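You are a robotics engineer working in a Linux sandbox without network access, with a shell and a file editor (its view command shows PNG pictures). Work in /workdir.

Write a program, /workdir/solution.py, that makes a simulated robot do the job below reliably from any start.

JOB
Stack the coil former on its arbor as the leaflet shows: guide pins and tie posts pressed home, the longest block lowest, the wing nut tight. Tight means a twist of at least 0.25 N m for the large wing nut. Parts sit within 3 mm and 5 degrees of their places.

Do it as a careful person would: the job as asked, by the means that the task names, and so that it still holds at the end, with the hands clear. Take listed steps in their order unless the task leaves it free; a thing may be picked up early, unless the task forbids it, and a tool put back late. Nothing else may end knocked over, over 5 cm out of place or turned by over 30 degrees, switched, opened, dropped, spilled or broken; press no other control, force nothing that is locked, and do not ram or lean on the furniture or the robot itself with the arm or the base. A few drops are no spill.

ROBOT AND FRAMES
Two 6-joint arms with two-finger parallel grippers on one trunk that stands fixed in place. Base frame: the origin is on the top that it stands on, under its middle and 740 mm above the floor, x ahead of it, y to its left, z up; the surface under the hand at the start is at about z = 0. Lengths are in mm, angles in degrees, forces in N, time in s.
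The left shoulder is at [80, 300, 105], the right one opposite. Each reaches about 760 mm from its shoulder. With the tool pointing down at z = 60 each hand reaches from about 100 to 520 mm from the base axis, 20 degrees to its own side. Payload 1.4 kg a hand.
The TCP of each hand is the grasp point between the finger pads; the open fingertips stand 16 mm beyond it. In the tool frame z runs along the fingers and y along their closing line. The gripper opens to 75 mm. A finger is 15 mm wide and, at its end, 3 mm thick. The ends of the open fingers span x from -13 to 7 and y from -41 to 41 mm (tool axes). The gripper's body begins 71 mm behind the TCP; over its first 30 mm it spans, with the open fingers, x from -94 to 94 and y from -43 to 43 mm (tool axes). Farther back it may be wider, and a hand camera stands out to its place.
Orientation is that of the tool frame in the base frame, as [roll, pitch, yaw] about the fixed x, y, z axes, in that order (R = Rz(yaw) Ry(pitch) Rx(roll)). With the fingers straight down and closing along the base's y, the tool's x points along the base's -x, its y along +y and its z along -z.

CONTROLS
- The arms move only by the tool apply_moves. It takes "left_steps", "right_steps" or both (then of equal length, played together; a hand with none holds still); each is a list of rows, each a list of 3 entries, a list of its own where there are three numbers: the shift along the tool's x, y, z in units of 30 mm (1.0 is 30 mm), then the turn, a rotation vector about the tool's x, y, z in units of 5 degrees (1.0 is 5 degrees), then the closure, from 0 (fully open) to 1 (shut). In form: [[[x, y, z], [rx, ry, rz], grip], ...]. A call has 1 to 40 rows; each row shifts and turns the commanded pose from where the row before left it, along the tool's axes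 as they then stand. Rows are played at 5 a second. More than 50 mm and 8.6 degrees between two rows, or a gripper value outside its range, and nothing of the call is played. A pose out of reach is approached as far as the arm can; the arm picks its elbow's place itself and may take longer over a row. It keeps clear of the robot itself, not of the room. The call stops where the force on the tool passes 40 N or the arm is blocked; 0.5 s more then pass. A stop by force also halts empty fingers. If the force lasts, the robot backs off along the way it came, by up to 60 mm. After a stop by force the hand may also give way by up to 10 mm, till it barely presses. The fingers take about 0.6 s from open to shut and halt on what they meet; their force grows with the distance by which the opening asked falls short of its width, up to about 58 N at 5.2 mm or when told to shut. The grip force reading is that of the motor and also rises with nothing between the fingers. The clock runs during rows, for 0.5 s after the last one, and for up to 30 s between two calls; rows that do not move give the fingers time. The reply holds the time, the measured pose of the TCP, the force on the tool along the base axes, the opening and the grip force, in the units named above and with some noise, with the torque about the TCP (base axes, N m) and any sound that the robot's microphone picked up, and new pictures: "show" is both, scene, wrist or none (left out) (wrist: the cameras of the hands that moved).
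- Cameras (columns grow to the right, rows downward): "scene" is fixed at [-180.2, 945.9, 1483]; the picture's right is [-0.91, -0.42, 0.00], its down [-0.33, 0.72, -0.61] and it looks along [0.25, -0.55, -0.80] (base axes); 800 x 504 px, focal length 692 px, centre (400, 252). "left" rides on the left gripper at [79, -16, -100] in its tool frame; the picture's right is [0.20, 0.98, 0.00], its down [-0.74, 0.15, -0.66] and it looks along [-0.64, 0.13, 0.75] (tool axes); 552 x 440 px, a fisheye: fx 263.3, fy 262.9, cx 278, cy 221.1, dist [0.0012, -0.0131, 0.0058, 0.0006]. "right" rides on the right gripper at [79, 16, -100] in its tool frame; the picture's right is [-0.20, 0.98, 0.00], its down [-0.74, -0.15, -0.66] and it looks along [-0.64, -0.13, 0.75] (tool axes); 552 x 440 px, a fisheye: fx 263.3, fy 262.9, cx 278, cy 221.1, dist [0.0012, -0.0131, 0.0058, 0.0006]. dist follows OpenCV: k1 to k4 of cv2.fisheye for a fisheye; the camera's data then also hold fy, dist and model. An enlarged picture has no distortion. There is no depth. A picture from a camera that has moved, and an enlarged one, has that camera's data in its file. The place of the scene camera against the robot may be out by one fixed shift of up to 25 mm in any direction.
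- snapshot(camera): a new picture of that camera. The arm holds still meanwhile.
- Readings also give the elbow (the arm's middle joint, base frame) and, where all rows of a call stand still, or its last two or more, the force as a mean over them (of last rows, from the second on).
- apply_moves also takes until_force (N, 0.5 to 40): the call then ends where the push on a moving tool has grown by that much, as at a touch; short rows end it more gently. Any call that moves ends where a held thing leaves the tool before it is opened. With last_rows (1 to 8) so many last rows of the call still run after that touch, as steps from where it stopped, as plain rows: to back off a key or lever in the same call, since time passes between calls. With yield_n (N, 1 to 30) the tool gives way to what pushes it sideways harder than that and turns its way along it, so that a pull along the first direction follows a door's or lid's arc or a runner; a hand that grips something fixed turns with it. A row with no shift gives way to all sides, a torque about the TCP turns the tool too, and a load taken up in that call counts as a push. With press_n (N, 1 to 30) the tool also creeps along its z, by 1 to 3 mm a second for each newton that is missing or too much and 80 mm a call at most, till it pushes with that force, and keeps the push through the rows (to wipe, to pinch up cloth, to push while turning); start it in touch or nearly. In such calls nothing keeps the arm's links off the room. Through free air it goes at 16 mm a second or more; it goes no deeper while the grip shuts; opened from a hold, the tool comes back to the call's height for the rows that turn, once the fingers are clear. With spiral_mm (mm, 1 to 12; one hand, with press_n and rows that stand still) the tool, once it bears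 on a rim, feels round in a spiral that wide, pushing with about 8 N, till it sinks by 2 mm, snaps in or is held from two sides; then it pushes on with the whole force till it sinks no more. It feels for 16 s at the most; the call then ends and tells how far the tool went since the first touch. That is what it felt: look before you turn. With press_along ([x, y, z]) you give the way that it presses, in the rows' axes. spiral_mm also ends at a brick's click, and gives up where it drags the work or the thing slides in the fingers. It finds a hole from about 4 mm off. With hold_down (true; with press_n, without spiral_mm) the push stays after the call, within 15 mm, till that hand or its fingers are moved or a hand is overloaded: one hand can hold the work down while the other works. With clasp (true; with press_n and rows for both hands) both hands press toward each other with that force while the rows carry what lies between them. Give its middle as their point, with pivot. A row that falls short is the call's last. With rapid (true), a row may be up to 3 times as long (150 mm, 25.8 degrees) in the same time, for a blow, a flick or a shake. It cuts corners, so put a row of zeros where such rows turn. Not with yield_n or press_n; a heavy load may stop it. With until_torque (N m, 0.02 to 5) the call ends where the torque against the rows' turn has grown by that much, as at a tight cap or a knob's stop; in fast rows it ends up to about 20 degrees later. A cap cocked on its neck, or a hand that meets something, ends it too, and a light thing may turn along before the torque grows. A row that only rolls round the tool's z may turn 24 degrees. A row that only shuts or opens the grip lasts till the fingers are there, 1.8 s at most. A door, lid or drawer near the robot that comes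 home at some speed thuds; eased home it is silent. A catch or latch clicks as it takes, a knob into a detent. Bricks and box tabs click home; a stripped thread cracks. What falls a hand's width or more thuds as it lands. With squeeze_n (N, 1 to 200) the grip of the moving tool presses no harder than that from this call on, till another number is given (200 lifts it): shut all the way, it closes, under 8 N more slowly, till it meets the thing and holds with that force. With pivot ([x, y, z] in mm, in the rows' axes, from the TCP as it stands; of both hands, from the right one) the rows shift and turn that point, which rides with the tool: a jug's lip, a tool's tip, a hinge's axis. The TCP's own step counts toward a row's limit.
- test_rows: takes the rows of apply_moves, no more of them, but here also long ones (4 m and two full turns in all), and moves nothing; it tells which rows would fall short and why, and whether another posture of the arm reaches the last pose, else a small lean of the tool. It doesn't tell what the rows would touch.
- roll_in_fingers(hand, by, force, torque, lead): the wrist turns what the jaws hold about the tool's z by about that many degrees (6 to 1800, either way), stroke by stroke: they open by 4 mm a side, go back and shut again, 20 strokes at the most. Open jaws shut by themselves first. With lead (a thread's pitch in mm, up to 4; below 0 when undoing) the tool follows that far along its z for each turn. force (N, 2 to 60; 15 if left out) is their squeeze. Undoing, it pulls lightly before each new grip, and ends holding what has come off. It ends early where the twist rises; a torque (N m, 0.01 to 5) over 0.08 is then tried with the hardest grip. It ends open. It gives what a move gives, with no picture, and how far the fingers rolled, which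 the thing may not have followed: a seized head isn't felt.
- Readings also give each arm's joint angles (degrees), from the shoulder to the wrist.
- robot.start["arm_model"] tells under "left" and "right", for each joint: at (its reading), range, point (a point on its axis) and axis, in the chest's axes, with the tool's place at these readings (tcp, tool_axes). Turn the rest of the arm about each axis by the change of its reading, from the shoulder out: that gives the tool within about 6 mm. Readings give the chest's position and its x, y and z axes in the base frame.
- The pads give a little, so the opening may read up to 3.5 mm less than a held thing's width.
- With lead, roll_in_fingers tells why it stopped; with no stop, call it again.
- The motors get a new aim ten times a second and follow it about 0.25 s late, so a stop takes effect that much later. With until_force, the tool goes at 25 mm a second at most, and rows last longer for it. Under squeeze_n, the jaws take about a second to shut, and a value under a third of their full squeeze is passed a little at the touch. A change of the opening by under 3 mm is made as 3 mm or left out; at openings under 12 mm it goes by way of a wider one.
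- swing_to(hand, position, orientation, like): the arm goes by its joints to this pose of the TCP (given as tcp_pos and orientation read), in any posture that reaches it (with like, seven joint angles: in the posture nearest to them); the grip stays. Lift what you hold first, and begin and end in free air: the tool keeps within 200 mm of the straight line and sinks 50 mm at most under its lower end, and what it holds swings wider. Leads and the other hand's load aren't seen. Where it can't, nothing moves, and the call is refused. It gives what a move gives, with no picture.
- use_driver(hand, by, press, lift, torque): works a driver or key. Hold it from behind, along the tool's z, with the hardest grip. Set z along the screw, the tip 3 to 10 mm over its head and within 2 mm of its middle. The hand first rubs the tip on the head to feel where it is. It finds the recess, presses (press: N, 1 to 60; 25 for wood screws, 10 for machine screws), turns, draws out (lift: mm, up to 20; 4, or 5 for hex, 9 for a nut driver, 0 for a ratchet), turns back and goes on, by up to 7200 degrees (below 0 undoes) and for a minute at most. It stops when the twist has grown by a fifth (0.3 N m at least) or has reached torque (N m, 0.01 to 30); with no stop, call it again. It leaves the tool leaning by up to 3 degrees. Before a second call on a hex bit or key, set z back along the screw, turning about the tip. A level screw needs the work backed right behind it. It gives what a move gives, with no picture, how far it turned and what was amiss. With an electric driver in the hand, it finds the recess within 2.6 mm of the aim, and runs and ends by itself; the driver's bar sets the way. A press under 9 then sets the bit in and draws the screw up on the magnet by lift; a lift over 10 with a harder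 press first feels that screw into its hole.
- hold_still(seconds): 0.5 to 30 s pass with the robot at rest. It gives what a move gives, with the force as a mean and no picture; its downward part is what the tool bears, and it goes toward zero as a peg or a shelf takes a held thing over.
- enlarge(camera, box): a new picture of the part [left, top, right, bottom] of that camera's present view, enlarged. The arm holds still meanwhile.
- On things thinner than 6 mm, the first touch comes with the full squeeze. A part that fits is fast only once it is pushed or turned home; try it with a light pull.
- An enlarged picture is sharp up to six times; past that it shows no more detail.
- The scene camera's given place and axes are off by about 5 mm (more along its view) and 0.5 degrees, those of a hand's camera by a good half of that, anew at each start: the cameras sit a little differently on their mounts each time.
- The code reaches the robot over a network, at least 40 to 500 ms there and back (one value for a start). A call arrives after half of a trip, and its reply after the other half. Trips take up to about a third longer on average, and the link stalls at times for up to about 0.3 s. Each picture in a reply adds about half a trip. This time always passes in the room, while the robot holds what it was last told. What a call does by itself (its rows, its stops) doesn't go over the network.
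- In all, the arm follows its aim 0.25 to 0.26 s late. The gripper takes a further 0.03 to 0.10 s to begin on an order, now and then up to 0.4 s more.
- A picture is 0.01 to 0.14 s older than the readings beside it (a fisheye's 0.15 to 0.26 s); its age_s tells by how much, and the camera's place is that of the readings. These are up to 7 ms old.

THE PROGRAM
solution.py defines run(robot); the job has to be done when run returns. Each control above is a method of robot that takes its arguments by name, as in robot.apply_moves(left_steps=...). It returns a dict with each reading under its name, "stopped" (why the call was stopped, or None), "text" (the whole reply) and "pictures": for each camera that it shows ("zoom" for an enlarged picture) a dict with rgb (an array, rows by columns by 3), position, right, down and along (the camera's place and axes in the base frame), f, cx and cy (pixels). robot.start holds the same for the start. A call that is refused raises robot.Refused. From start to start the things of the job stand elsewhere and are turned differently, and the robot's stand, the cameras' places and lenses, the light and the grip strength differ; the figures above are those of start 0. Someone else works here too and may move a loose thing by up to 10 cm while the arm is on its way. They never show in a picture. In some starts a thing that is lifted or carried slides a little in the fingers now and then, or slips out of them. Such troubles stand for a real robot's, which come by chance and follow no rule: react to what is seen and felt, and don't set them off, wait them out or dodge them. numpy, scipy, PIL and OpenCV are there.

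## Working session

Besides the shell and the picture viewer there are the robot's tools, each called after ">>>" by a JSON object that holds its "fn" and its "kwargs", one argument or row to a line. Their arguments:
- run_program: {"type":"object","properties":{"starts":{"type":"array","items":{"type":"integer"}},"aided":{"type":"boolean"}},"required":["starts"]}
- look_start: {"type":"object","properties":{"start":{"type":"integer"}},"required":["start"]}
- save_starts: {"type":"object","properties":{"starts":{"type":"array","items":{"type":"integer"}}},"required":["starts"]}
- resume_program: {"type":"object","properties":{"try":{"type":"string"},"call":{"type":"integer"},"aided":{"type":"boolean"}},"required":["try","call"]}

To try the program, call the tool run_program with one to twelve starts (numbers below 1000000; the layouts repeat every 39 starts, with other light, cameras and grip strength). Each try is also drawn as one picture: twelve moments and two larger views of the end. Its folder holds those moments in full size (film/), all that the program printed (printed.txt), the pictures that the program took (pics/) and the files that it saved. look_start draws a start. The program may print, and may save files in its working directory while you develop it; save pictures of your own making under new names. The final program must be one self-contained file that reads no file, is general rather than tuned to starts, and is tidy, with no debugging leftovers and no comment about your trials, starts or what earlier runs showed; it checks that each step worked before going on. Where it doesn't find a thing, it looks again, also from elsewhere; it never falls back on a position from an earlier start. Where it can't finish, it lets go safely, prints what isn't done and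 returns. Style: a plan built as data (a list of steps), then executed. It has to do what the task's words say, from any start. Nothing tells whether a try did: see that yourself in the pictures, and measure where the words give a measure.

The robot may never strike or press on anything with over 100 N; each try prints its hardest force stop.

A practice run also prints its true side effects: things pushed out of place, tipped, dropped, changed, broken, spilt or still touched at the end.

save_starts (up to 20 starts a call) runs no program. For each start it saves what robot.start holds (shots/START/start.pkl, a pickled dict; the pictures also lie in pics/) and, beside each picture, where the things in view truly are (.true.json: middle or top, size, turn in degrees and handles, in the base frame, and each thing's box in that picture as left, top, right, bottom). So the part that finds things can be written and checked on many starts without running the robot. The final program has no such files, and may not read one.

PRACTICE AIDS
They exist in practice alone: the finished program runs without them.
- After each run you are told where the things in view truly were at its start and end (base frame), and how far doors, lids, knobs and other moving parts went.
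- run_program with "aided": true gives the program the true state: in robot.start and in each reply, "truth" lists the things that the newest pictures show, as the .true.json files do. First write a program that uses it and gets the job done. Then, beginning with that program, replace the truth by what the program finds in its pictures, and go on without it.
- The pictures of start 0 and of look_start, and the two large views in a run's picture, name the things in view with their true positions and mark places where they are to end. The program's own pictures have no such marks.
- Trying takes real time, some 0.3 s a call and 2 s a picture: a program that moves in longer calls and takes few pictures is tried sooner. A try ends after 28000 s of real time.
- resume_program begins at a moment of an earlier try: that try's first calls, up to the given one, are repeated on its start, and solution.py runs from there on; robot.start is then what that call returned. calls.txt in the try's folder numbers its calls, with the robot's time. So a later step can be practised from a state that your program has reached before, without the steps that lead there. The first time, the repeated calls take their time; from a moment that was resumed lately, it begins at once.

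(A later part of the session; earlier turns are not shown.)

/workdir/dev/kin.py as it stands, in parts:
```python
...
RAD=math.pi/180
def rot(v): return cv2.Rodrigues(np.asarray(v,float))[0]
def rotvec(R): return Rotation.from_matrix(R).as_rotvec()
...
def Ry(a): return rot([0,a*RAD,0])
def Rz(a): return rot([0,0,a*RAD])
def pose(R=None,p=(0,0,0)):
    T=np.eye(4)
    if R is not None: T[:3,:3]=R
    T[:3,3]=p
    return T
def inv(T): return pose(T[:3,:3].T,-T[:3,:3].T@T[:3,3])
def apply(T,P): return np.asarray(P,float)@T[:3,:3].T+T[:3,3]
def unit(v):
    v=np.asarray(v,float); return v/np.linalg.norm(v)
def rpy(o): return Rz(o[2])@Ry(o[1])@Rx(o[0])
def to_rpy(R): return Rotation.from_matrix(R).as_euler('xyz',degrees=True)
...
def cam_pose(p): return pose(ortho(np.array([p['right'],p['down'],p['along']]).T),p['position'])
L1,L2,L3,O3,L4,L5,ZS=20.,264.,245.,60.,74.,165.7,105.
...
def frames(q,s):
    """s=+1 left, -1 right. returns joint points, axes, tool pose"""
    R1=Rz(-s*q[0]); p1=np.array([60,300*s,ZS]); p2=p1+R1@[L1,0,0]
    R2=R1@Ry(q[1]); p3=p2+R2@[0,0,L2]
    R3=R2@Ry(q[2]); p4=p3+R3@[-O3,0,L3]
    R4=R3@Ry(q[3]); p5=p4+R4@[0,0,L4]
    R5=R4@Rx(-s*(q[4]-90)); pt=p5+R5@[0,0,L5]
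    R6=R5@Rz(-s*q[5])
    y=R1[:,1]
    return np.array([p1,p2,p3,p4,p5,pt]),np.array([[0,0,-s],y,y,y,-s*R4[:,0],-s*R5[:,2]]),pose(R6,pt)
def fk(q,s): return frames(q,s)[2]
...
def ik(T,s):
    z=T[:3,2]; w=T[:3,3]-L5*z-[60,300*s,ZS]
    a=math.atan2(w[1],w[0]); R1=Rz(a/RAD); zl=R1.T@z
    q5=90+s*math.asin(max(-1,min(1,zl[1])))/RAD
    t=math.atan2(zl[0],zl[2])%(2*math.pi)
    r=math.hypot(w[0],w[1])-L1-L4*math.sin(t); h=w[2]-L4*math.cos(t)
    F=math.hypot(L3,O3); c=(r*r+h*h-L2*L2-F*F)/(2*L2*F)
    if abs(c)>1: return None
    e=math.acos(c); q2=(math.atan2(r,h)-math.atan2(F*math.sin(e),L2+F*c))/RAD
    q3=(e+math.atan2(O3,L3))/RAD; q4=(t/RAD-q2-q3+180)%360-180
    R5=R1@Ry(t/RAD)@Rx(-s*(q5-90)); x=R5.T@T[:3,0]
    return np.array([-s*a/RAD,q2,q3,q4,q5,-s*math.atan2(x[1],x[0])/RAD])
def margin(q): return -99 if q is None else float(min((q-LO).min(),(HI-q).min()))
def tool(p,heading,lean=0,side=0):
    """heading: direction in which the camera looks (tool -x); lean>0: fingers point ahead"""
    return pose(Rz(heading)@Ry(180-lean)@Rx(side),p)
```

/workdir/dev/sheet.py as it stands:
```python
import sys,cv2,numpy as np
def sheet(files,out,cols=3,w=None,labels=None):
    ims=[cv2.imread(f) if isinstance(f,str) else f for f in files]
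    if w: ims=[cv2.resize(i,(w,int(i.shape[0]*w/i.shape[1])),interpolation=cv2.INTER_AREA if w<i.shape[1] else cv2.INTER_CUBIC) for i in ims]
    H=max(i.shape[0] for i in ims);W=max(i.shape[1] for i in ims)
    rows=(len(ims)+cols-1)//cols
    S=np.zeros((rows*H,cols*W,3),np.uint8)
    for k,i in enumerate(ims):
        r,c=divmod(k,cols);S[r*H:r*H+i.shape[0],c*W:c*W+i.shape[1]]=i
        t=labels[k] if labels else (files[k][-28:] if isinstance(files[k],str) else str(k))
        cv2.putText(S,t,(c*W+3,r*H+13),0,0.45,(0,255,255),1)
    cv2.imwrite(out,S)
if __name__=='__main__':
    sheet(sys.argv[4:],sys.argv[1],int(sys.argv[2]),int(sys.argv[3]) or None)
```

```bash
cd /workdir; python3 - <<'E'
s=open('dev/kin.py').read()
s=s.replace("R6=R5@Rz(-s*q[5])\n","R6=R5@Rz(-s*q[5]); p6=pt; pt=pt+44*R6[:,0]\n").replace("p4,p5,pt]),","p4,p5,p6]),").replace("w=T[:3,3]-L5*z-","w=T[:3,3]-L5*z-44*T[:3,0]-")
open('dev/kin.py','w').write(s)
E
cat > dev/xarm.py <<'E'
import pickle
np.set_printoptions(precision=2,suppress=True,linewidth=200)
LOG=[]
class Arm:
    def __init__(s,robot,h):
        s.robot=robot;s.h=h;s.s=1 if h=='left' else -1;s.g=0.
        s.take(robot.start); s.cmd=s.T.copy()
    def take(s,r):
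        s.r=r;s.T=pose(rpy(r[s.h+'_orientation']),r[s.h+'_tcp_pos']);s.q=ik(s.T,s.s)
        if s.q is None: s.q=np.delete(r[s.h+'_joint angles'],2)
    def play(s,Ts,tag='',gs=None,**k):
        for i in range(0,len(Ts),40):
            rows=[];c=s.cmd
            for j,T in enumerate(Ts[i:i+40]):
                D=inv(c)@T;c=T
                rows.append([(D[:3,3]/30).tolist(),(rotvec(D[:3,:3])/RAD/5).tolist(),s.g if gs is None else gs[i+j]])
            k.setdefault('show','none')
            r=s.robot.apply_moves(**{s.h+'_steps':rows},**k);s.cmd=c;s.take(r)
            s.log(tag)
            if r['stopped']: print('STOP',tag,r['stopped']);break
        return r
    def log(s,tag):
        LOG.append(dict(kind='move',tag=tag,h=s.h,cmd=s.cmd.copy(),r={k:v for k,v in s.r.items() if k not in('pictures','arm_model')}))
    def goq(s,q,tag='',mm=35,deg=7,still=0,**k):
        q0=ik(s.cmd,s.s);n=1
        while True:
            Ts=[fk(q0+(q-q0)*(i+1)/n,s.s) for i in range(n)]
            Ds=[inv(a)@b for a,b in zip([s.cmd]+Ts,Ts)]
            if max(max(np.linalg.norm(D[:3,3])/mm,np.linalg.norm(rotvec(D[:3,:3]))/RAD/deg) for D in Ds)<=1:break
            n+=1
        return s.play(Ts+[Ts[-1]]*still,tag,**k)
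    def go(s,T,tag='',**k):
        q=ik(T,s.s)
        if margin(q)<1.5: print('unreachable',tag,q);return None
        return s.goq(q,tag,**k)
    def line(s,T,tag='',mm=20,deg=5,still=0,**k):
        D=inv(s.cmd)@T;w=rotvec(D[:3,:3]);n=max(1,math.ceil(max(np.linalg.norm(D[:3,3])/mm,np.linalg.norm(w)/RAD/deg)))
        return s.play([s.cmd@pose(rot(w*(i+1)/n),D[:3,3]*(i+1)/n) for i in range(n)]+[T]*still,tag,**k)
    def swing(s,T):
        r=s.robot.swing_to(hand=s.h,position=T[:3,3].tolist(),orientation=to_rpy(T[:3,:3]).tolist());s.cmd=T.copy();s.take(r);s.log('swing');return r
    def pic(s,tag,box=None,cam=None):
        cam=cam or s.h
        r=s.robot.snapshot(camera=cam) if box is None else s.robot.enlarge(camera=cam,box=box)
        p=r['pictures'][cam if box is None else 'zoom']
        LOG.append(dict(kind='pic',tag=tag,h=cam,box=box,p=p,truth=r.get('truth'),cmd=s.cmd.copy(),T=s.T.copy()))
        return p
def dump(): pickle.dump(LOG,open('log.pkl','wb'))
E
cat > dev/e1.py <<'E'
def run(robot):
    t0=time.time()
    L,R=Arm(robot,'left'),Arm(robot,'right')
    try:
        A=np.array([395,50,45.])
        L.swing(tool([400,290,230],0,30));R.swing(tool([400,-290,230],0,30))
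        # gripper from the side
        L.go(tool([400,130,220],0,30));R.go(pose(Rz(75)@Ry(180-45),[400,-130,220]))
        R.pic('grip')
        L.pic('gripside',cam='scene',box=[330,60,560,260])
        R.go(tool([400,-290,230],0,30))
        k=0
        for p,hd,ln in [((420,60,210),-40,25),((400,40,190),-90,30),((430,50,190),0,30),((380,150,190),-45,20),((340,-90,200),-45,25),((400,290,130),10,5),((300,290,100),10,0)]:
            if L.go(tool(p,hd,ln),'look',still=2) is None: continue
            L.pic('v%d'%k);L.pic('z%d'%k,box=[126,10,426,250]);k+=1
        L.go(tool([400,290,230],0,30))
        for p,hd,ln in [((420,40,210),45,25),((400,60,190),90,30),((480,-120,130),20,20),((480,-290,100),0,15),((430,-420,100),-20,10),((260,-170,130),20,0),((260,0,130),50,0)]:
            if R.go(tool(p,hd,ln),'look',still=2) is None: continue
            R.pic('v%d'%k);R.pic('z%d'%k,box=[126,10,426,250]);k+=1
        print(time.time()-t0,R.r['t'])
    finally: dump()
E
cat dev/kin.py dev/xarm.py dev/e1.py > solution.py
```

```text
(no output)
```

>>> {"fn": "run_program", "kwargs": {
  "starts": [12,51,90],
  "aided": true
}}

```text
start 12: the program ran to its end; ended at 44 s after 41 calls; force stops 0; side effects: none; picture: runs/006_start12/film.png
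truly, at the start (base frame, mm): cheek plate middle [261.0, 375.0, 17.0], turned 12.0 degrees; red former block middle [420.0, -423.0, 6.0], turned 166.0 degrees; cheek plate middle [279.0, 289.0, 17.0], turned 12.0 degrees; yellow former block middle [472.0, -293.0, 6.0], turned 81.0 degrees; cheek plate middle [297.0, 203.0, 17.0], turned 12.0 degrees; green former block middle [455.0, -127.0, 6.0], turned 128.0 degrees; cheek plate middle [398.0, 404.0, 17.0], turned 12.0 degrees; blue former block middle [210.0, -171.0, 6.0], turned 130.0 degrees; cheek plate middle [416.0, 318.0, 17.0], turned 12.0 degrees; white former block middle [317.0, -232.0, 6.0], turned 153.0 degrees; cheek plate middle [434.0, 232.0, 17.0], turned 12.0 degrees; guide pin middle [318.0, -155.0, 59.0], turned -67.0 degrees; guide pin middle [364.0, -135.0, 59.0], turned -67.0 degrees; brass tie post middle [329.0, 65.0, 6.0], turned -138.0 degrees; brass tie post middle [219.0, -8.0, 7.0], turned -92.0 degrees; large wing nut middle [468.0, 92.0, 11.0], turned -37.0 degrees
truly, at the end (base frame, mm): cheek plate middle [261.0, 375.0, 17.0], turned 12.0 degrees; red former block middle [420.0, -423.0, 6.0], turned 166.0 degrees; cheek plate middle [279.0, 289.0, 17.0], turned 12.0 degrees; yellow former block middle [472.0, -293.0, 6.0], turned 81.0 degrees; cheek plate middle [297.0, 203.0, 17.0], turned 12.0 degrees; green former block middle [455.0, -127.0, 6.0], turned 128.0 degrees; cheek plate middle [398.0, 404.0, 17.0], turned 12.0 degrees; blue former block middle [210.0, -171.0, 6.0], turned 130.0 degrees; cheek plate middle [416.0, 318.0, 17.0], turned 12.0 degrees; white former block middle [317.0, -232.0, 6.0], turned 153.0 degrees; cheek plate middle [434.0, 232.0,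 17.0], turned 12.0 degrees; guide pin middle [318.0, -155.0, 59.0], turned -67.0 degrees; guide pin middle [364.0, -135.0, 59.0], turned -67.0 degrees; brass tie post middle [329.0, 65.0, 6.0], turned -138.0 degrees; brass tie post middle [219.0, -8.0, 7.0], turned -92.0 degrees; large wing nut middle [468.0, 92.0, 11.0], turned -37.0 degrees
unreachable look None
unreachable look None
unreachable look None
64.25839829444885 43.3

start 51: the program ran to its end; ended at 41 s after 41 calls; force stops 0; side effects: none; picture: runs/006_start51/film.png
truly, at the start (base frame, mm): cheek plate middle [261.0, 375.0, 17.0], turned 12.0 degrees; red former block middle [420.0, -423.0, 6.0], turned 166.0 degrees; cheek plate middle [279.0, 289.0, 17.0], turned 12.0 degrees; yellow former block middle [472.0, -293.0, 6.0], turned 81.0 degrees; cheek plate middle [297.0, 203.0, 17.0], turned 12.0 degrees; green former block middle [455.0, -127.0, 6.0], turned 128.0 degrees; cheek plate middle [398.0, 404.0, 17.0], turned 12.0 degrees; blue former block middle [210.0, -171.0, 6.0], turned 130.0 degrees; cheek plate middle [416.0, 318.0, 17.0], turned 12.0 degrees; white former block middle [317.0, -232.0, 6.0], turned 153.0 degrees; cheek plate middle [434.0, 232.0, 17.0], turned 12.0 degrees; guide pin middle [318.0, -155.0, 59.0], turned -67.0 degrees; guide pin middle [364.0, -135.0, 59.0], turned -67.0 degrees; brass tie post middle [329.0, 65.0, 6.0], turned -138.0 degrees; brass tie post middle [219.0, -8.0, 7.0], turned -92.0 degrees; large wing nut middle [468.0, 92.0, 11.0], turned -37.0 degrees
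truly, at the end (base frame, mm): cheek plate middle [261.0, 375.0, 17.0], turned 12.0 degrees; cheek plate middle [279.0, 289.0, 17.0], turned 12.0 degrees; yellow former block middle [472.0, -293.0, 6.0], turned 81.0 degrees; cheek plate middle [297.0, 203.0, 17.0], turned 12.0 degrees; green former block middle [455.0, -127.0, 6.0], turned 128.0 degrees; cheek plate middle [398.0, 404.0, 17.0], turned 12.0 degrees; blue former block middle [210.0, -171.0, 6.0], turned 130.0 degrees; cheek plate middle [416.0, 318.0, 17.0], turned 12.0 degrees; white former block middle [317.0, -232.0, 6.0], turned 153.0 degrees; cheek plate middle [434.0, 232.0, 17.0], turned 12.0 degrees; guide pin middle [316.0, -152.0, 59.0], turned -68.0 degrees; guide pin middle [365.0, -134.0, 59.0], turned -67.0 degrees; brass tie post middle [329.0, 65.0, 6.0], turned -138.0 degrees; brass tie post middle [219.0, -8.0, 7.0], turned -92.0 degrees; large wing nut middle [468.0, 92.0, 11.0], turned -37.0 degrees; post block middle [280.0, -40.0, 8.0], turned -90.0 degrees
unreachable look None
unreachable look None
unreachable look None
63.28650188446045 41.0

start 90: the program ran to its end; ended at 59 s after 41 calls; force stops 0; side effects: none; picture: runs/006_start90/film.png
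truly, at the start (base frame, mm): cheek plate middle [261.0, 375.0, 17.0], turned 12.0 degrees; red former block middle [420.0, -423.0, 6.0], turned 166.0 degrees; cheek plate middle [279.0, 289.0, 17.0], turned 12.0 degrees; yellow former block middle [472.0, -293.0, 6.0], turned 81.0 degrees; cheek plate middle [297.0, 203.0, 17.0], turned 12.0 degrees; green former block middle [455.0, -127.0, 6.0], turned 128.0 degrees; cheek plate middle [398.0, 404.0, 17.0], turned 12.0 degrees; blue former block middle [210.0, -171.0, 6.0], turned 130.0 degrees; cheek plate middle [416.0, 318.0, 17.0], turned 12.0 degrees; white former block middle [317.0, -232.0, 6.0], turned 153.0 degrees; cheek plate middle [434.0, 232.0, 17.0], turned 12.0 degrees; guide pin middle [318.0, -155.0, 59.0], turned -67.0 degrees; guide pin middle [364.0, -135.0, 59.0], turned -67.0 degrees; brass tie post middle [329.0, 65.0, 6.0], turned -138.0 degrees; brass tie post middle [219.0, -8.0, 7.0], turned -92.0 degrees; large wing nut middle [468.0, 92.0, 11.0], turned -37.0 degrees
truly, at the end (base frame, mm): cheek plate middle [261.0, 375.0, 17.0], turned 12.0 degrees; red former block middle [420.0, -423.0, 6.0], turned 166.0 degrees; cheek plate middle [279.0, 289.0, 17.0], turned 12.0 degrees; yellow former block middle [472.0, -293.0, 6.0], turned 81.0 degrees; cheek plate middle [297.0, 203.0, 17.0], turned 12.0 degrees; green former block middle [455.0, -127.0, 6.0], turned 128.0 degrees; cheek plate middle [398.0, 404.0, 17.0], turned 12.0 degrees; blue former block middle [210.0, -171.0, 6.0], turned 130.0 degrees; cheek plate middle [416.0, 318.0, 17.0], turned 12.0 degrees; white former block middle [317.0, -232.0, 6.0], turned 153.0 degrees; cheek plate middle [434.0, 232.0,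 17.0], turned 12.0 degrees; guide pin middle [317.0, -152.0, 59.0], turned -68.0 degrees; guide pin middle [365.0, -134.0, 59.0], turned -67.0 degrees; brass tie post middle [329.0, 65.0, 6.0], turned -138.0 degrees; brass tie post middle [219.0, -8.0, 7.0], turned -92.0 degrees; large wing nut middle [468.0, 92.0, 11.0], turned -37.0 degrees
unreachable look None
unreachable look None
unreachable look None
76.85364699363708 57.6
```

```bash
cd /workdir; ls runs; cat runs/00[678]*/printed.txt
```

```text
002_start1
004_start12
005_start12
006_start12
006_start51
006_start90
unreachable look None
unreachable look None
unreachable look None
64.25839829444885 43.3
unreachable look None
unreachable look None
unreachable look None
63.28650188446045 41.0
unreachable look None
unreachable look None
unreachable look None
76.85364699363708 57.6
```

```bash
cd /workdir; cat > dev/show.py <<'E'
import sys,pickle,cv2,re
sys.path.insert(0,'/workdir/dev')
from sheet import sheet
run,pat,cols,w=sys.argv[1],sys.argv[2],int(sys.argv[3]),int(sys.argv[4])
L=[e for e in pickle.load(open(run+'/log.pkl','rb')) if e['kind']=='pic' and re.fullmatch(pat,e['tag'])]
sheet([e['p']['rgb'][:,:,::-1].copy() for e in L],'/workdir/tmp/s.png',cols,w or None,[e['tag']+' '+e['h'] for e in L])
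E
python3 dev/show.py runs/006_start12 'grip.*|v.*' 4 480; python3 - <<'E'
import pickle
L=[e for e in pickle.load(open('/workdir/runs/006_start12/log.pkl','rb')) if e['kind']=='pic']
seen={}
for e in L:
    for t in (e['truth'] or []): seen.setdefault(t['name'],t)
for t in seen.values(): print(t)
p=L[3]['p'];print({k:(v if k!='rgb' else v.shape) for k,v in p.items()})
E
```

```text
{'name': 'cheek plate', 'centre': [261.0, 375.0, 17.0], 'size': [116.0, 56.0, 5.0], 'yaw': 12.0, 'tilt': 0, 'foot_top_z': [14.0, 19.0]}
{'name': 'red former block', 'centre': [420.0, -423.0, 6.0], 'size': [100.0, 44.0, 12.0], 'yaw': 166.0, 'tilt': 0, 'foot_top_z': [0.0, 12.0]}
{'name': 'yellow former block', 'centre': [472.0, -293.0, 6.0], 'size': [90.0, 40.0, 12.0], 'yaw': 81.0, 'tilt': 0, 'foot_top_z': [0.0, 12.0]}
{'name': 'green former block', 'centre': [455.0, -127.0, 6.0], 'size': [80.0, 36.0, 12.0], 'yaw': 128.0, 'tilt': 0, 'foot_top_z': [0.0, 12.0]}
{'name': 'blue former block', 'centre': [210.0, -171.0, 6.0], 'size': [70.0, 32.0, 12.0], 'yaw': 130.0, 'tilt': 0, 'foot_top_z': [0.0, 12.0]}
{'name': 'white former block', 'centre': [317.0, -232.0, 6.0], 'size': [60.0, 28.0, 12.0], 'yaw': 153.0, 'tilt': 0, 'foot_top_z': [0.0, 12.0]}
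{'name': 'guide pin', 'centre': [318.0, -155.0, 59.0], 'size': [6.0, 6.0, 108.0], 'yaw': -67.0, 'tilt': 2, 'foot_top_z': [5.0, 113.0]}
{'name': 'brass tie post', 'centre': [329.0, 65.0, 6.0], 'size': [13.0, 13.0, 40.0], 'yaw': -138.0, 'tilt': 90, 'foot_top_z': [-1.0, 14.0]}
{'name': 'large wing nut', 'centre': [468.0, 92.0, 11.0], 'size': [50.0, 25.0, 36.0], 'yaw': -37.0, 'tilt': 103, 'foot_top_z': [-5.0, 27.0]}
{'position': array([322.4, 124.4, 268.9]), 'right': array([ 0.4776,  0.8751, -0.079 ]), 'down': array([ 0.3869, -0.1287,  0.9131]), 'along': array([ 0.7889, -0.4666, -0.4   ]), 'f': 313.2, 'cx': 280.9, 'cy': 451.8, 'age_s': 0.18, 'rgb': (552, 552, 3)}
```

View /workdir/tmp/s.png

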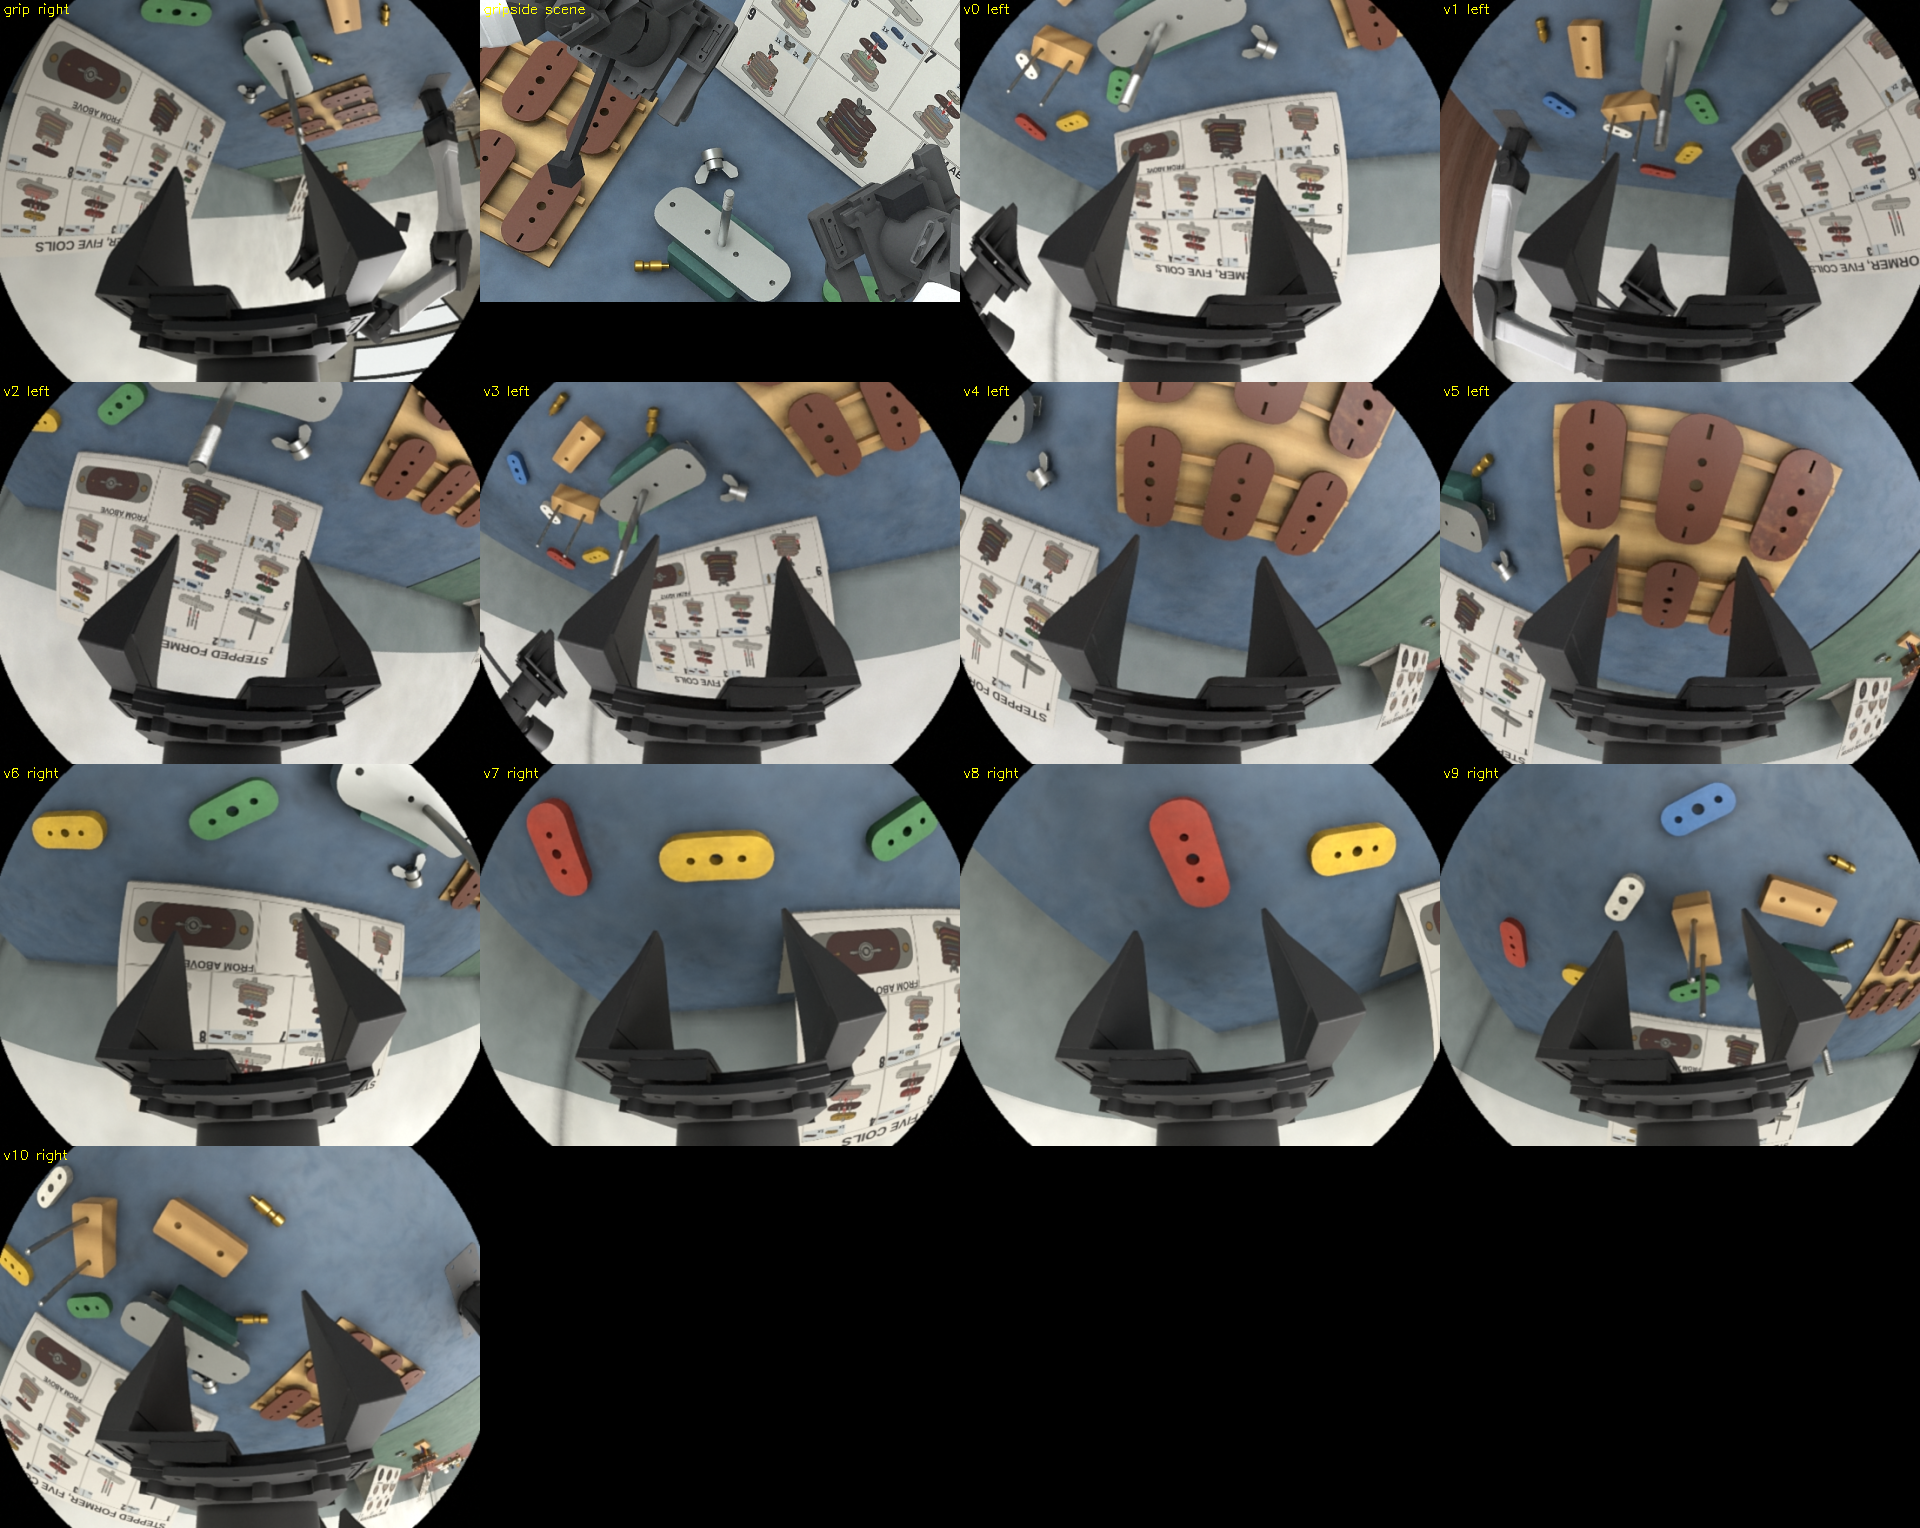

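```bash
cd /workdir; cat >> dev/xarm.py <<'E'
def project(p,Pc):
    Pc=np.asarray(Pc,float)
    if p.get('model')=='fisheye':
        r=np.hypot(Pc[...,0],Pc[...,1])+1e-9;t=np.arctan2(r,Pc[...,2]);k=p['dist'];t2=t*t
        d=t*(1+t2*(k[0]+t2*(k[1]+t2*(k[2]+t2*k[3]))))/r
    else: d=1/Pc[...,2]
    return np.stack([p['f']*Pc[...,0]*d+p['cx'],p.get('fy',p['f'])*Pc[...,1]*d+p['cy']],-1)
def scenezoom(arm,tag,P,half=45):
    p=arm.robot.start['pictures']['scene'];u,v=project(p,apply(inv(cam_pose(p)),P))
    hw=half*1.587;u=min(max(u,hw),800-hw);v=min(max(v,half),504-half)
    return arm.pic(tag,[int(u-hw),int(v-half),int(u+hw),int(v+half)],'scene')
E
cat > dev/e2.py <<'E'
def run(robot):
    t0=time.time()
    L,R=Arm(robot,'left'),Arm(robot,'right')
    sc=robot.start['pictures']['scene']['position']
    rng=np.random.default_rng(int(robot.start['pictures']['scene']['rgb'].sum()))
    try:
        L.swing(tool([400,290,230],0,30));R.swing(tool([400,-290,230],0,30))
        if abs(sc[1]+223)<40:   # layout 12: tops
            L.go(tool([300,560,230],40,30));R.go(tool([300,-560,230],-40,30))
            for t in robot.start['truth']:
                if t['name']!='cheek plate' or t['centre'][0]<290: scenezoom(L,t['name'],t['centre'],42)
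            scenezoom(L,'arbor',[395,20,70],62)
            R.go(tool([400,-290,230],0,30))
            L.go(tool([400,290,230],0,30))
            k=0
            for p,hd,ln in [((350,100,180),-45,20),((350,120,150),-90,10),((330,30,180),0,20),((380,120,110),-70,0),((330,100,70),-90,0)]:
                if L.go(tool(p,hd,ln),'look',still=2) is None: continue
                L.pic('v%d'%k);L.pic('z%d'%k,box=[156,0,396,240]);k+=1
        elif sc[2]<600:        # low camera: sides
            for t in robot.start['truth']:
                if 'nut' in t['name'] or 'post' in t['name'] or 'pin' in t['name']: scenezoom(L,t['name'],t['centre'],42)
            L.go(tool([100,620,230],80,30))
            scenezoom(L,'arbor',[390,0,80],50)
            P=np.array([120,560,300.]);d=unit(P-sc)
            for g in (0,1):
              L.g=g
              for name,ax,sg in (('y',1,1),('y',1,-1),('x',0,1),('x',0,-1),('z',2,-1)):
                best=None
                for a in range(0,360,10):
                    e1=unit(np.cross(d,[0,0,1]));e2=np.cross(d,e1);u=e1*math.cos(a*RAD)+e2*math.sin(a*RAD)
                    M=np.zeros((3,3));M[:,ax]=sg*d;M[:,(ax+1)%3]=u;M[:,(ax+2)%3]=np.cross(sg*d,u)
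                    T=pose(M,P);m=margin(ik(T,1))
                    if best is None or m>best[0]: best=(m,T)
                if best[0]<3 or (g==1 and name=='z'): continue
                L.go(best[1],still=3);scenezoom(L,'grip_%s%d_%d'%(name,sg,g),apply(L.T,[0,0,-85]),95)
        else:                   # joint data
            pl=np.array([t['centre'] for t in robot.start['truth'] if 'cheek' in t['name']]).mean(0)
            L.go(tool([pl[0]+10,pl[1],140],0,12),still=2);q0=ik(L.cmd,1);L.pic('h')
            seq=list(np.arange(1,11)*.3)+list(3-np.arange(1,17)*.3)+list(-1.8+np.arange(1,13)*.3)
            for i,d in enumerate(seq):
                L.goq(q0+d*np.array([1,.8,-.8,1,1,1]),'ramp',still=3)
                if i%2==1: L.pic('h')
            n=0
            while n<26:
                T=tool([pl[0]+rng.uniform(-60,80),pl[1]+rng.uniform(-70,70),rng.uniform(110,200)],rng.uniform(-90,90),rng.uniform(-10,25),rng.uniform(-20,20))
                C=T@pose(None,[79,-16,-100]);ax=T[:3,:3]@[-.3,.1,.95]
                if margin(ik(T,1))<4 or unit(pl-C[:3,3])@ax<.93 or T[1,3]<170 or T[0,3]>450: continue
                L.go(T,'rand',still=3);L.pic('r');n+=1
        print(time.time()-t0,L.r['t'])
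    finally: dump()
E
cat dev/kin.py dev/xarm.py dev/e2.py > solution.py
```

```text
(no output)
```

>>> {"fn": "run_program", "kwargs": {
  "starts": [12,10,8,47,7,22],
  "aided": true
}}

```text
start 12: the program ran to its end; ended at 29 s after 34 calls; force stops 0; side effects: cf arbor is still touched; picture: runs/007_start12/film.png
truly, at the start (base frame, mm): cheek plate middle [261.0, 375.0, 17.0], turned 12.0 degrees; red former block middle [420.0, -423.0, 6.0], turned 166.0 degrees; cheek plate middle [279.0, 289.0, 17.0], turned 12.0 degrees; yellow former block middle [472.0, -293.0, 6.0], turned 81.0 degrees; cheek plate middle [297.0, 203.0, 17.0], turned 12.0 degrees; green former block middle [455.0, -127.0, 6.0], turned 128.0 degrees; cheek plate middle [398.0, 404.0, 17.0], turned 12.0 degrees; blue former block middle [210.0, -171.0, 6.0], turned 130.0 degrees; cheek plate middle [416.0, 318.0, 17.0], turned 12.0 degrees; white former block middle [317.0, -232.0, 6.0], turned 153.0 degrees; cheek plate middle [434.0, 232.0, 17.0], turned 12.0 degrees; guide pin middle [318.0, -155.0, 59.0], turned -67.0 degrees; guide pin middle [364.0, -135.0, 59.0], turned -67.0 degrees; brass tie post middle [329.0, 65.0, 6.0], turned -138.0 degrees; brass tie post middle [219.0, -8.0, 7.0], turned -92.0 degrees; large wing nut middle [468.0, 92.0, 11.0], turned -37.0 degrees
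truly, at the end (base frame, mm): cheek plate middle [261.0, 375.0, 17.0], turned 12.0 degrees; red former block middle [420.0, -423.0, 6.0], turned 166.0 degrees; cheek plate middle [279.0, 289.0, 17.0], turned 12.0 degrees; yellow former block middle [472.0, -293.0, 6.0], turned 81.0 degrees; cheek plate middle [297.0, 203.0, 17.0], turned 12.0 degrees; green former block middle [455.0, -127.0, 6.0], turned 128.0 degrees; cheek plate middle [398.0, 404.0, 17.0], turned 12.0 degrees; blue former block middle [210.0, -171.0, 6.0], turned 130.0 degrees; cheek plate middle [416.0, 318.0, 17.0], turned 12.0 degrees; white former block middle [317.0, -232.0, 6.0], turned 153.0 degrees; cheek plate middle [434.0, 232.0, 17.0], turned 12.0 degrees; guide pin middle [318.0, -155.0, 59.0], turned -67.0 degrees; guide pin middle [364.0, -135.0, 59.0], turned -67.0 degrees; brass tie post middle [329.0, 65.0, 6.0], turned -138.0 degrees; brass tie post middle [219.0, -8.0, 7.0], turned -92.0 degrees; large wing nut middle [468.0, 92.0, 11.0], turned -37.0 degrees
53.231266021728516 29.0

start 10: the program ran to its end; ended at 38 s after 21 calls; force stops 0; side effects: none; picture: runs/007_start10/film.png
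truly, at the start (base frame, mm): cheek plate middle [340.0, 479.0, 17.0], turned -24.0 degrees; red former block middle [586.0, -325.0, 6.0], turned 129.0 degrees; cheek plate middle [304.0, 399.0, 17.0], turned -24.0 degrees; yellow former block middle [289.0, 139.0, 6.0], turned -132.0 degrees; cheek plate middle [268.0, 319.0, 17.0], turned -24.0 degrees; green former block middle [449.0, -123.0, 6.0], turned 28.0 degrees; cheek plate middle [468.0, 422.0, 17.0], turned -24.0 degrees; blue former block middle [265.0, -300.0, 6.0], turned 85.0 degrees; cheek plate middle [432.0, 342.0, 17.0], turned -24.0 degrees; white former block middle [256.0, -194.0, 6.0], turned 42.0 degrees; cheek plate middle [396.0, 262.0, 17.0], turned -24.0 degrees; guide pin middle [305.0, -112.0, 59.0], turned -90.0 degrees; guide pin middle [355.0, -111.0, 59.0], turned -90.0 degrees; brass tie post middle [321.0, -8.0, 7.0], turned -122.0 degrees; brass tie post middle [212.0, -330.0, 7.0], turned 84.0 degrees; large wing nut middle [482.0, 12.0, 11.0], turned 13.0 degrees
truly, at the end (base frame, mm): cheek plate middle [340.0, 479.0, 17.0], turned -24.0 degrees; red former block middle [586.0, -325.0, 6.0], turned 129.0 degrees; cheek plate middle [304.0, 399.0, 17.0], turned -24.0 degrees; yellow former block middle [289.0, 139.0, 6.0], turned -132.0 degrees; cheek plate middle [268.0, 319.0, 17.0], turned -24.0 degrees; green former block middle [449.0, -123.0, 6.0], turned 28.0 degrees; cheek plate middle [468.0, 422.0, 17.0], turned -24.0 degrees; blue former block middle [265.0, -300.0, 6.0], turned 85.0 degrees; cheek plate middle [432.0, 342.0, 17.0], turned -24.0 degrees; white former block middle [256.0, -194.0, 6.0], turned 42.0 degrees; cheek plate middle [396.0,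 262.0, 17.0], turned -24.0 degrees; guide pin middle [355.0, -111.0, 59.0], turned -90.0 degrees; brass tie post middle [321.0, -8.0, 7.0], turned -122.0 degrees; brass tie post middle [212.0, -330.0, 7.0], turned 84.0 degrees; large wing nut middle [482.0, 12.0, 11.0], turned 13.0 degrees; pin block middle [332.0, -111.0, 15.0], turned -90.0 degrees
48.51468896865845 37.5

start 8: the program ran to its end; ended at 148 s after 113 calls; force stops 0; side effects: none; picture: runs/007_start8/film.png
truly, at the start (base frame, mm): cheek plate middle [338.0, 223.0, 17.0], turned 2.0 degrees; red former block middle [276.0, -422.0, 6.0], turned 145.0 degrees; cheek plate middle [341.0, 135.0, 17.0], turned 2.0 degrees; yellow former block middle [262.0, -305.0, 6.0], turned 163.0 degrees; cheek plate middle [343.0, 47.0, 17.0], turned 2.0 degrees; green former block middle [517.0, -368.0, 6.0], turned 159.0 degrees; cheek plate middle [478.0, 227.0, 17.0], turned 2.0 degrees; blue former block middle [318.0, -530.0, 6.0], turned -33.0 degrees; cheek plate middle [481.0, 139.0, 17.0], turned 2.0 degrees; white former block middle [434.0, -460.0, 6.0], turned 22.0 degrees; cheek plate middle [483.0, 52.0, 17.0], turned 2.0 degrees; guide pin middle [468.0, -270.0, 59.0], turned -89.0 degrees; guide pin middle [518.0, -269.0, 59.0], turned -89.0 degrees; brass tie post middle [477.0, -40.0, 7.0], turned 27.0 degrees; brass tie post middle [261.0, -53.0, 7.0], turned 29.0 degrees; large wing nut middle [193.0, -80.0, 11.0], turned -24.0 degrees
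truly, at the end (base frame, mm): cheek plate middle [338.0, 223.0, 17.0], turned 2.0 degrees; red former block middle [276.0, -422.0, 6.0], turned 145.0 degrees; cheek plate middle [341.0, 135.0, 17.0], turned 2.0 degrees; yellow former block middle [262.0, -305.0, 6.0], turned 163.0 degrees; cheek plate middle [343.0, 47.0, 17.0], turned 2.0 degrees; green former block middle [517.0, -368.0, 6.0], turned 159.0 degrees; cheek plate middle [478.0, 227.0, 17.0], turned 2.0 degrees; blue former block middle [318.0, -530.0, 6.0], turned -33.0 degrees; cheek plate middle [481.0, 139.0, 17.0], turned 2.0 degrees; white former block middle [434.0, -460.0, 6.0], turned 22.0 degrees; cheek plate middle [483.0, 52.0, 17.0], turned 2.0 degrees; guide pin middle [468.0, -270.0, 59.0], turned -89.0 degrees; guide pin middle [518.0, -269.0, 59.0], turned -89.0 degrees; brass tie post middle [477.0, -40.0, 7.0], turned 27.0 degrees; brass tie post middle [261.0, -53.0, 7.0], turned 29.0 degrees; large wing nut middle [193.0, -80.0, 11.0], turned -24.0 degrees
189.28329634666443 147.4

start 47: the program ran to its end; ended at 147 s after 113 calls; force stops 0; side effects: none; picture: runs/007_start47/film.png
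truly, at the start (base frame, mm): cheek plate middle [338.0, 223.0, 17.0], turned 2.0 degrees; red former block middle [276.0, -422.0, 6.0], turned 145.0 degrees; cheek plate middle [341.0, 135.0, 17.0], turned 2.0 degrees; yellow former block middle [262.0, -305.0, 6.0], turned 163.0 degrees; cheek plate middle [343.0, 47.0, 17.0], turned 2.0 degrees; green former block middle [517.0, -368.0, 6.0], turned 159.0 degrees; cheek plate middle [478.0, 227.0, 17.0], turned 2.0 degrees; blue former block middle [318.0, -530.0, 6.0], turned -33.0 degrees; cheek plate middle [481.0, 139.0, 17.0], turned 2.0 degrees; white former block middle [434.0, -460.0, 6.0], turned 22.0 degrees; cheek plate middle [483.0, 52.0, 17.0], turned 2.0 degrees; guide pin middle [468.0, -270.0, 59.0], turned -89.0 degrees; guide pin middle [518.0, -269.0, 59.0], turned -89.0 degrees; brass tie post middle [477.0, -40.0, 7.0], turned 27.0 degrees; brass tie post middle [261.0, -53.0, 7.0], turned 29.0 degrees; large wing nut middle [193.0, -80.0, 11.0], turned -24.0 degrees
truly, at the end (base frame, mm): cheek plate middle [338.0, 223.0, 17.0], turned 2.0 degrees; red former block middle [276.0, -422.0, 6.0], turned 145.0 degrees; cheek plate middle [341.0, 135.0, 17.0], turned 2.0 degrees; yellow former block middle [262.0, -305.0, 6.0], turned 163.0 degrees; cheek plate middle [343.0, 47.0, 17.0], turned 2.0 degrees; green former block middle [517.0, -368.0, 6.0], turned 159.0 degrees; cheek plate middle [478.0, 227.0, 17.0], turned 2.0 degrees; blue former block middle [318.0, -530.0, 6.0], turned -33.0 degrees; cheek plate middle [481.0, 139.0, 17.0], turned 2.0 degrees; white former block middle [434.0, -460.0, 6.0], turned 22.0 degrees; cheek plate middle [483.0, 52.0, 17.0], turned 2.0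 degrees; guide pin middle [468.0, -270.0, 59.0], turned -89.0 degrees; guide pin middle [518.0, -269.0, 59.0], turned -89.0 degrees; brass tie post middle [477.0, -40.0, 7.0], turned 27.0 degrees; brass tie post middle [261.0, -53.0, 7.0], turned 29.0 degrees; large wing nut middle [193.0, -80.0, 11.0], turned -24.0 degrees
185.82210493087769 146.9

start 7: the program ran to its end; ended at 152 s after 113 calls; force stops 0; side effects: none; picture: runs/007_start7/film.png
truly, at the start (base frame, mm): cheek plate middle [223.0, 259.0, 17.0], turned 10.0 degrees; red former block middle [496.0, -431.0, 6.0], turned 107.0 degrees; cheek plate middle [239.0, 173.0, 17.0], turned 10.0 degrees; yellow former block middle [176.0, -229.0, 6.0], turned 130.0 degrees; cheek plate middle [255.0, 87.0, 17.0], turned 10.0 degrees; green former block middle [151.0, -376.0, 6.0], turned -37.0 degrees; cheek plate middle [361.0, 285.0, 17.0], turned 10.0 degrees; blue former block middle [236.0, -527.0, 6.0], turned 39.0 degrees; cheek plate middle [377.0, 198.0, 17.0], turned 10.0 degrees; white former block middle [350.0, -438.0, 6.0], turned -43.0 degrees; cheek plate middle [392.0, 112.0, 17.0], turned 10.0 degrees; guide pin middle [433.0, -220.0, 59.0], turned -113.0 degrees; guide pin middle [478.0, -240.0, 59.0], turned -113.0 degrees; brass tie post middle [363.0, -306.0, 7.0], turned 180.0 degrees; brass tie post middle [231.0, -20.0, 7.0], turned 25.0 degrees; large wing nut middle [471.0, -145.0, 11.0], turned -38.0 degrees
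truly, at the end (base frame, mm): cheek plate middle [223.0, 259.0, 17.0], turned 10.0 degrees; red former block middle [496.0, -431.0, 6.0], turned 107.0 degrees; cheek plate middle [239.0, 173.0, 17.0], turned 10.0 degrees; yellow former block middle [176.0, -229.0, 6.0], turned 130.0 degrees; cheek plate middle [255.0, 87.0, 17.0], turned 10.0 degrees; green former block middle [151.0, -376.0, 6.0], turned -37.0 degrees; cheek plate middle [361.0, 285.0, 17.0], turned 10.0 degrees; blue former block middle [236.0, -527.0, 6.0], turned 39.0 degrees; cheek plate middle [377.0, 198.0, 17.0], turned 10.0 degrees; white former block middle [350.0, -438.0, 6.0], turned -43.0 degrees; cheek plate middle [392.0, 112.0, 17.0], turned 10.0 degrees; guide pin middle [433.0, -220.0, 59.0], turned -113.0 degrees; guide pin middle [478.0, -240.0, 59.0], turned -113.0 degrees; brass tie post middle [363.0, -306.0, 7.0], turned 180.0 degrees; brass tie post middle [231.0, -20.0, 7.0], turned 25.0 degrees; large wing nut middle [471.0, -145.0, 11.0], turned -38.0 degrees
191.74928450584412 151.9

start 22: the program ran to its end; ended at 144 s after 113 calls; force stops 0; side effects: none; picture: runs/007_start22/film.png
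truly, at the start (base frame, mm): cheek plate middle [233.0, 253.0, 17.0], turned 5.0 degrees; red former block middle [498.0, -439.0, 6.0], turned -129.0 degrees; cheek plate middle [240.0, 166.0, 17.0], turned 5.0 degrees; yellow former block middle [276.0, -362.0, 6.0], turned -160.0 degrees; cheek plate middle [248.0, 78.0, 17.0], turned 5.0 degrees; green former block middle [476.0, -143.0, 6.0], turned 43.0 degrees; cheek plate middle [373.0, 265.0, 17.0], turned 5.0 degrees; blue former block middle [254.0, -474.0, 6.0], turned -129.0 degrees; cheek plate middle [380.0, 177.0, 17.0], turned 5.0 degrees; white former block middle [168.0, -106.0, 6.0], turned 72.0 degrees; cheek plate middle [387.0, 90.0, 17.0], turned 5.0 degrees; guide pin middle [445.0, -239.0, 59.0], turned -112.0 degrees; guide pin middle [491.0, -258.0, 59.0], turned -112.0 degrees; brass tie post middle [527.0, -8.0, 7.0], turned 80.0 degrees; brass tie post middle [539.0, -66.0, 7.0], turned 42.0 degrees; large wing nut middle [473.0, -25.0, 11.0], turned -1.0 degrees
truly, at the end (base frame, mm): cheek plate middle [233.0, 253.0, 17.0], turned 5.0 degrees; red former block middle [498.0, -439.0, 6.0], turned -129.0 degrees; cheek plate middle [240.0, 166.0, 17.0], turned 5.0 degrees; yellow former block middle [276.0, -362.0, 6.0], turned -160.0 degrees; cheek plate middle [248.0, 78.0, 17.0], turned 5.0 degrees; green former block middle [476.0, -143.0, 6.0], turned 43.0 degrees; cheek plate middle [373.0, 265.0, 17.0], turned 5.0 degrees; blue former block middle [254.0, -474.0, 6.0], turned -129.0 degrees; cheek plate middle [380.0, 177.0, 17.0], turned 5.0 degrees; white former block middle [168.0, -106.0, 6.0], turned 72.0 degrees; cheek plate middle [387.0, 90.0, 17.0], turned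 5.0 degrees; guide pin middle [445.0, -239.0, 59.0], turned -112.0 degrees; guide pin middle [491.0, -258.0, 59.0], turned -112.0 degrees; brass tie post middle [527.0, -8.0, 7.0], turned 80.0 degrees; brass tie post middle [539.0, -66.0, 7.0], turned 42.0 degrees; large wing nut middle [473.0, -25.0, 11.0], turned -1.0 degrees
182.5778946876526 143.6
```

```bash
cd /workdir; cat > dev/grid.py <<'E'
import sys,pickle,re
sys.path.insert(0,'/workdir/dev')
from kin import *
from sheet import sheet
exec(open('/workdir/dev/xarm.py').read())
L=[e for e in pickle.load(open('/workdir/runs/007_start10/log.pkl','rb')) if e['kind']=='pic']
ims=[];lb=[]
for e in L:
    if not e['tag'].startswith('grip'): continue
    ax='xyz'.index(e['tag'][5]);p=e['p'];C=inv(cam_pose(p))@e['T']
    a,b={1:(0,2),0:(1,2),2:(1,0)}[ax];sc=2
    U,V=np.meshgrid(np.arange(-130,130,1/sc),np.arange(-200,40,1/sc) if ax<2 else np.arange(-120,120,1/sc))
    P=np.zeros(U.shape+(3,));P[...,a]=U;P[...,b]=V
    if ax==2:P[...,2]=-70
    uv=project(p,apply(C,P)).astype(np.float32)
    im=cv2.remap(p['rgb'][:,:,::-1],uv[...,0],uv[...,1],cv2.INTER_LINEAR);im=(255*(im/255.)**.6).astype(np.uint8)
    for u in range(-120,130,20):
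        x=int((u-U[0,0])*sc);im[::4,x]=(0,0,255) if u==0 else (255,0,0);cv2.putText(im,str(u),(x-8,470),0,.3,(0,0,200))
    for v in range(-200,130,20):
        y=int((v-V[0,0])*sc)
        if 0<=y<len(im): im[y,::4]=(0,0,255) if v==0 else (255,0,0);cv2.putText(im,str(v),(0,y),0,.3,(0,0,200))
    ims.append(im);lb.append(e['tag'])
sheet(ims,'/workdir/tmp/s.png',3,None,lb)
E
python3 dev/grid.py
```

```text
(no output)
```

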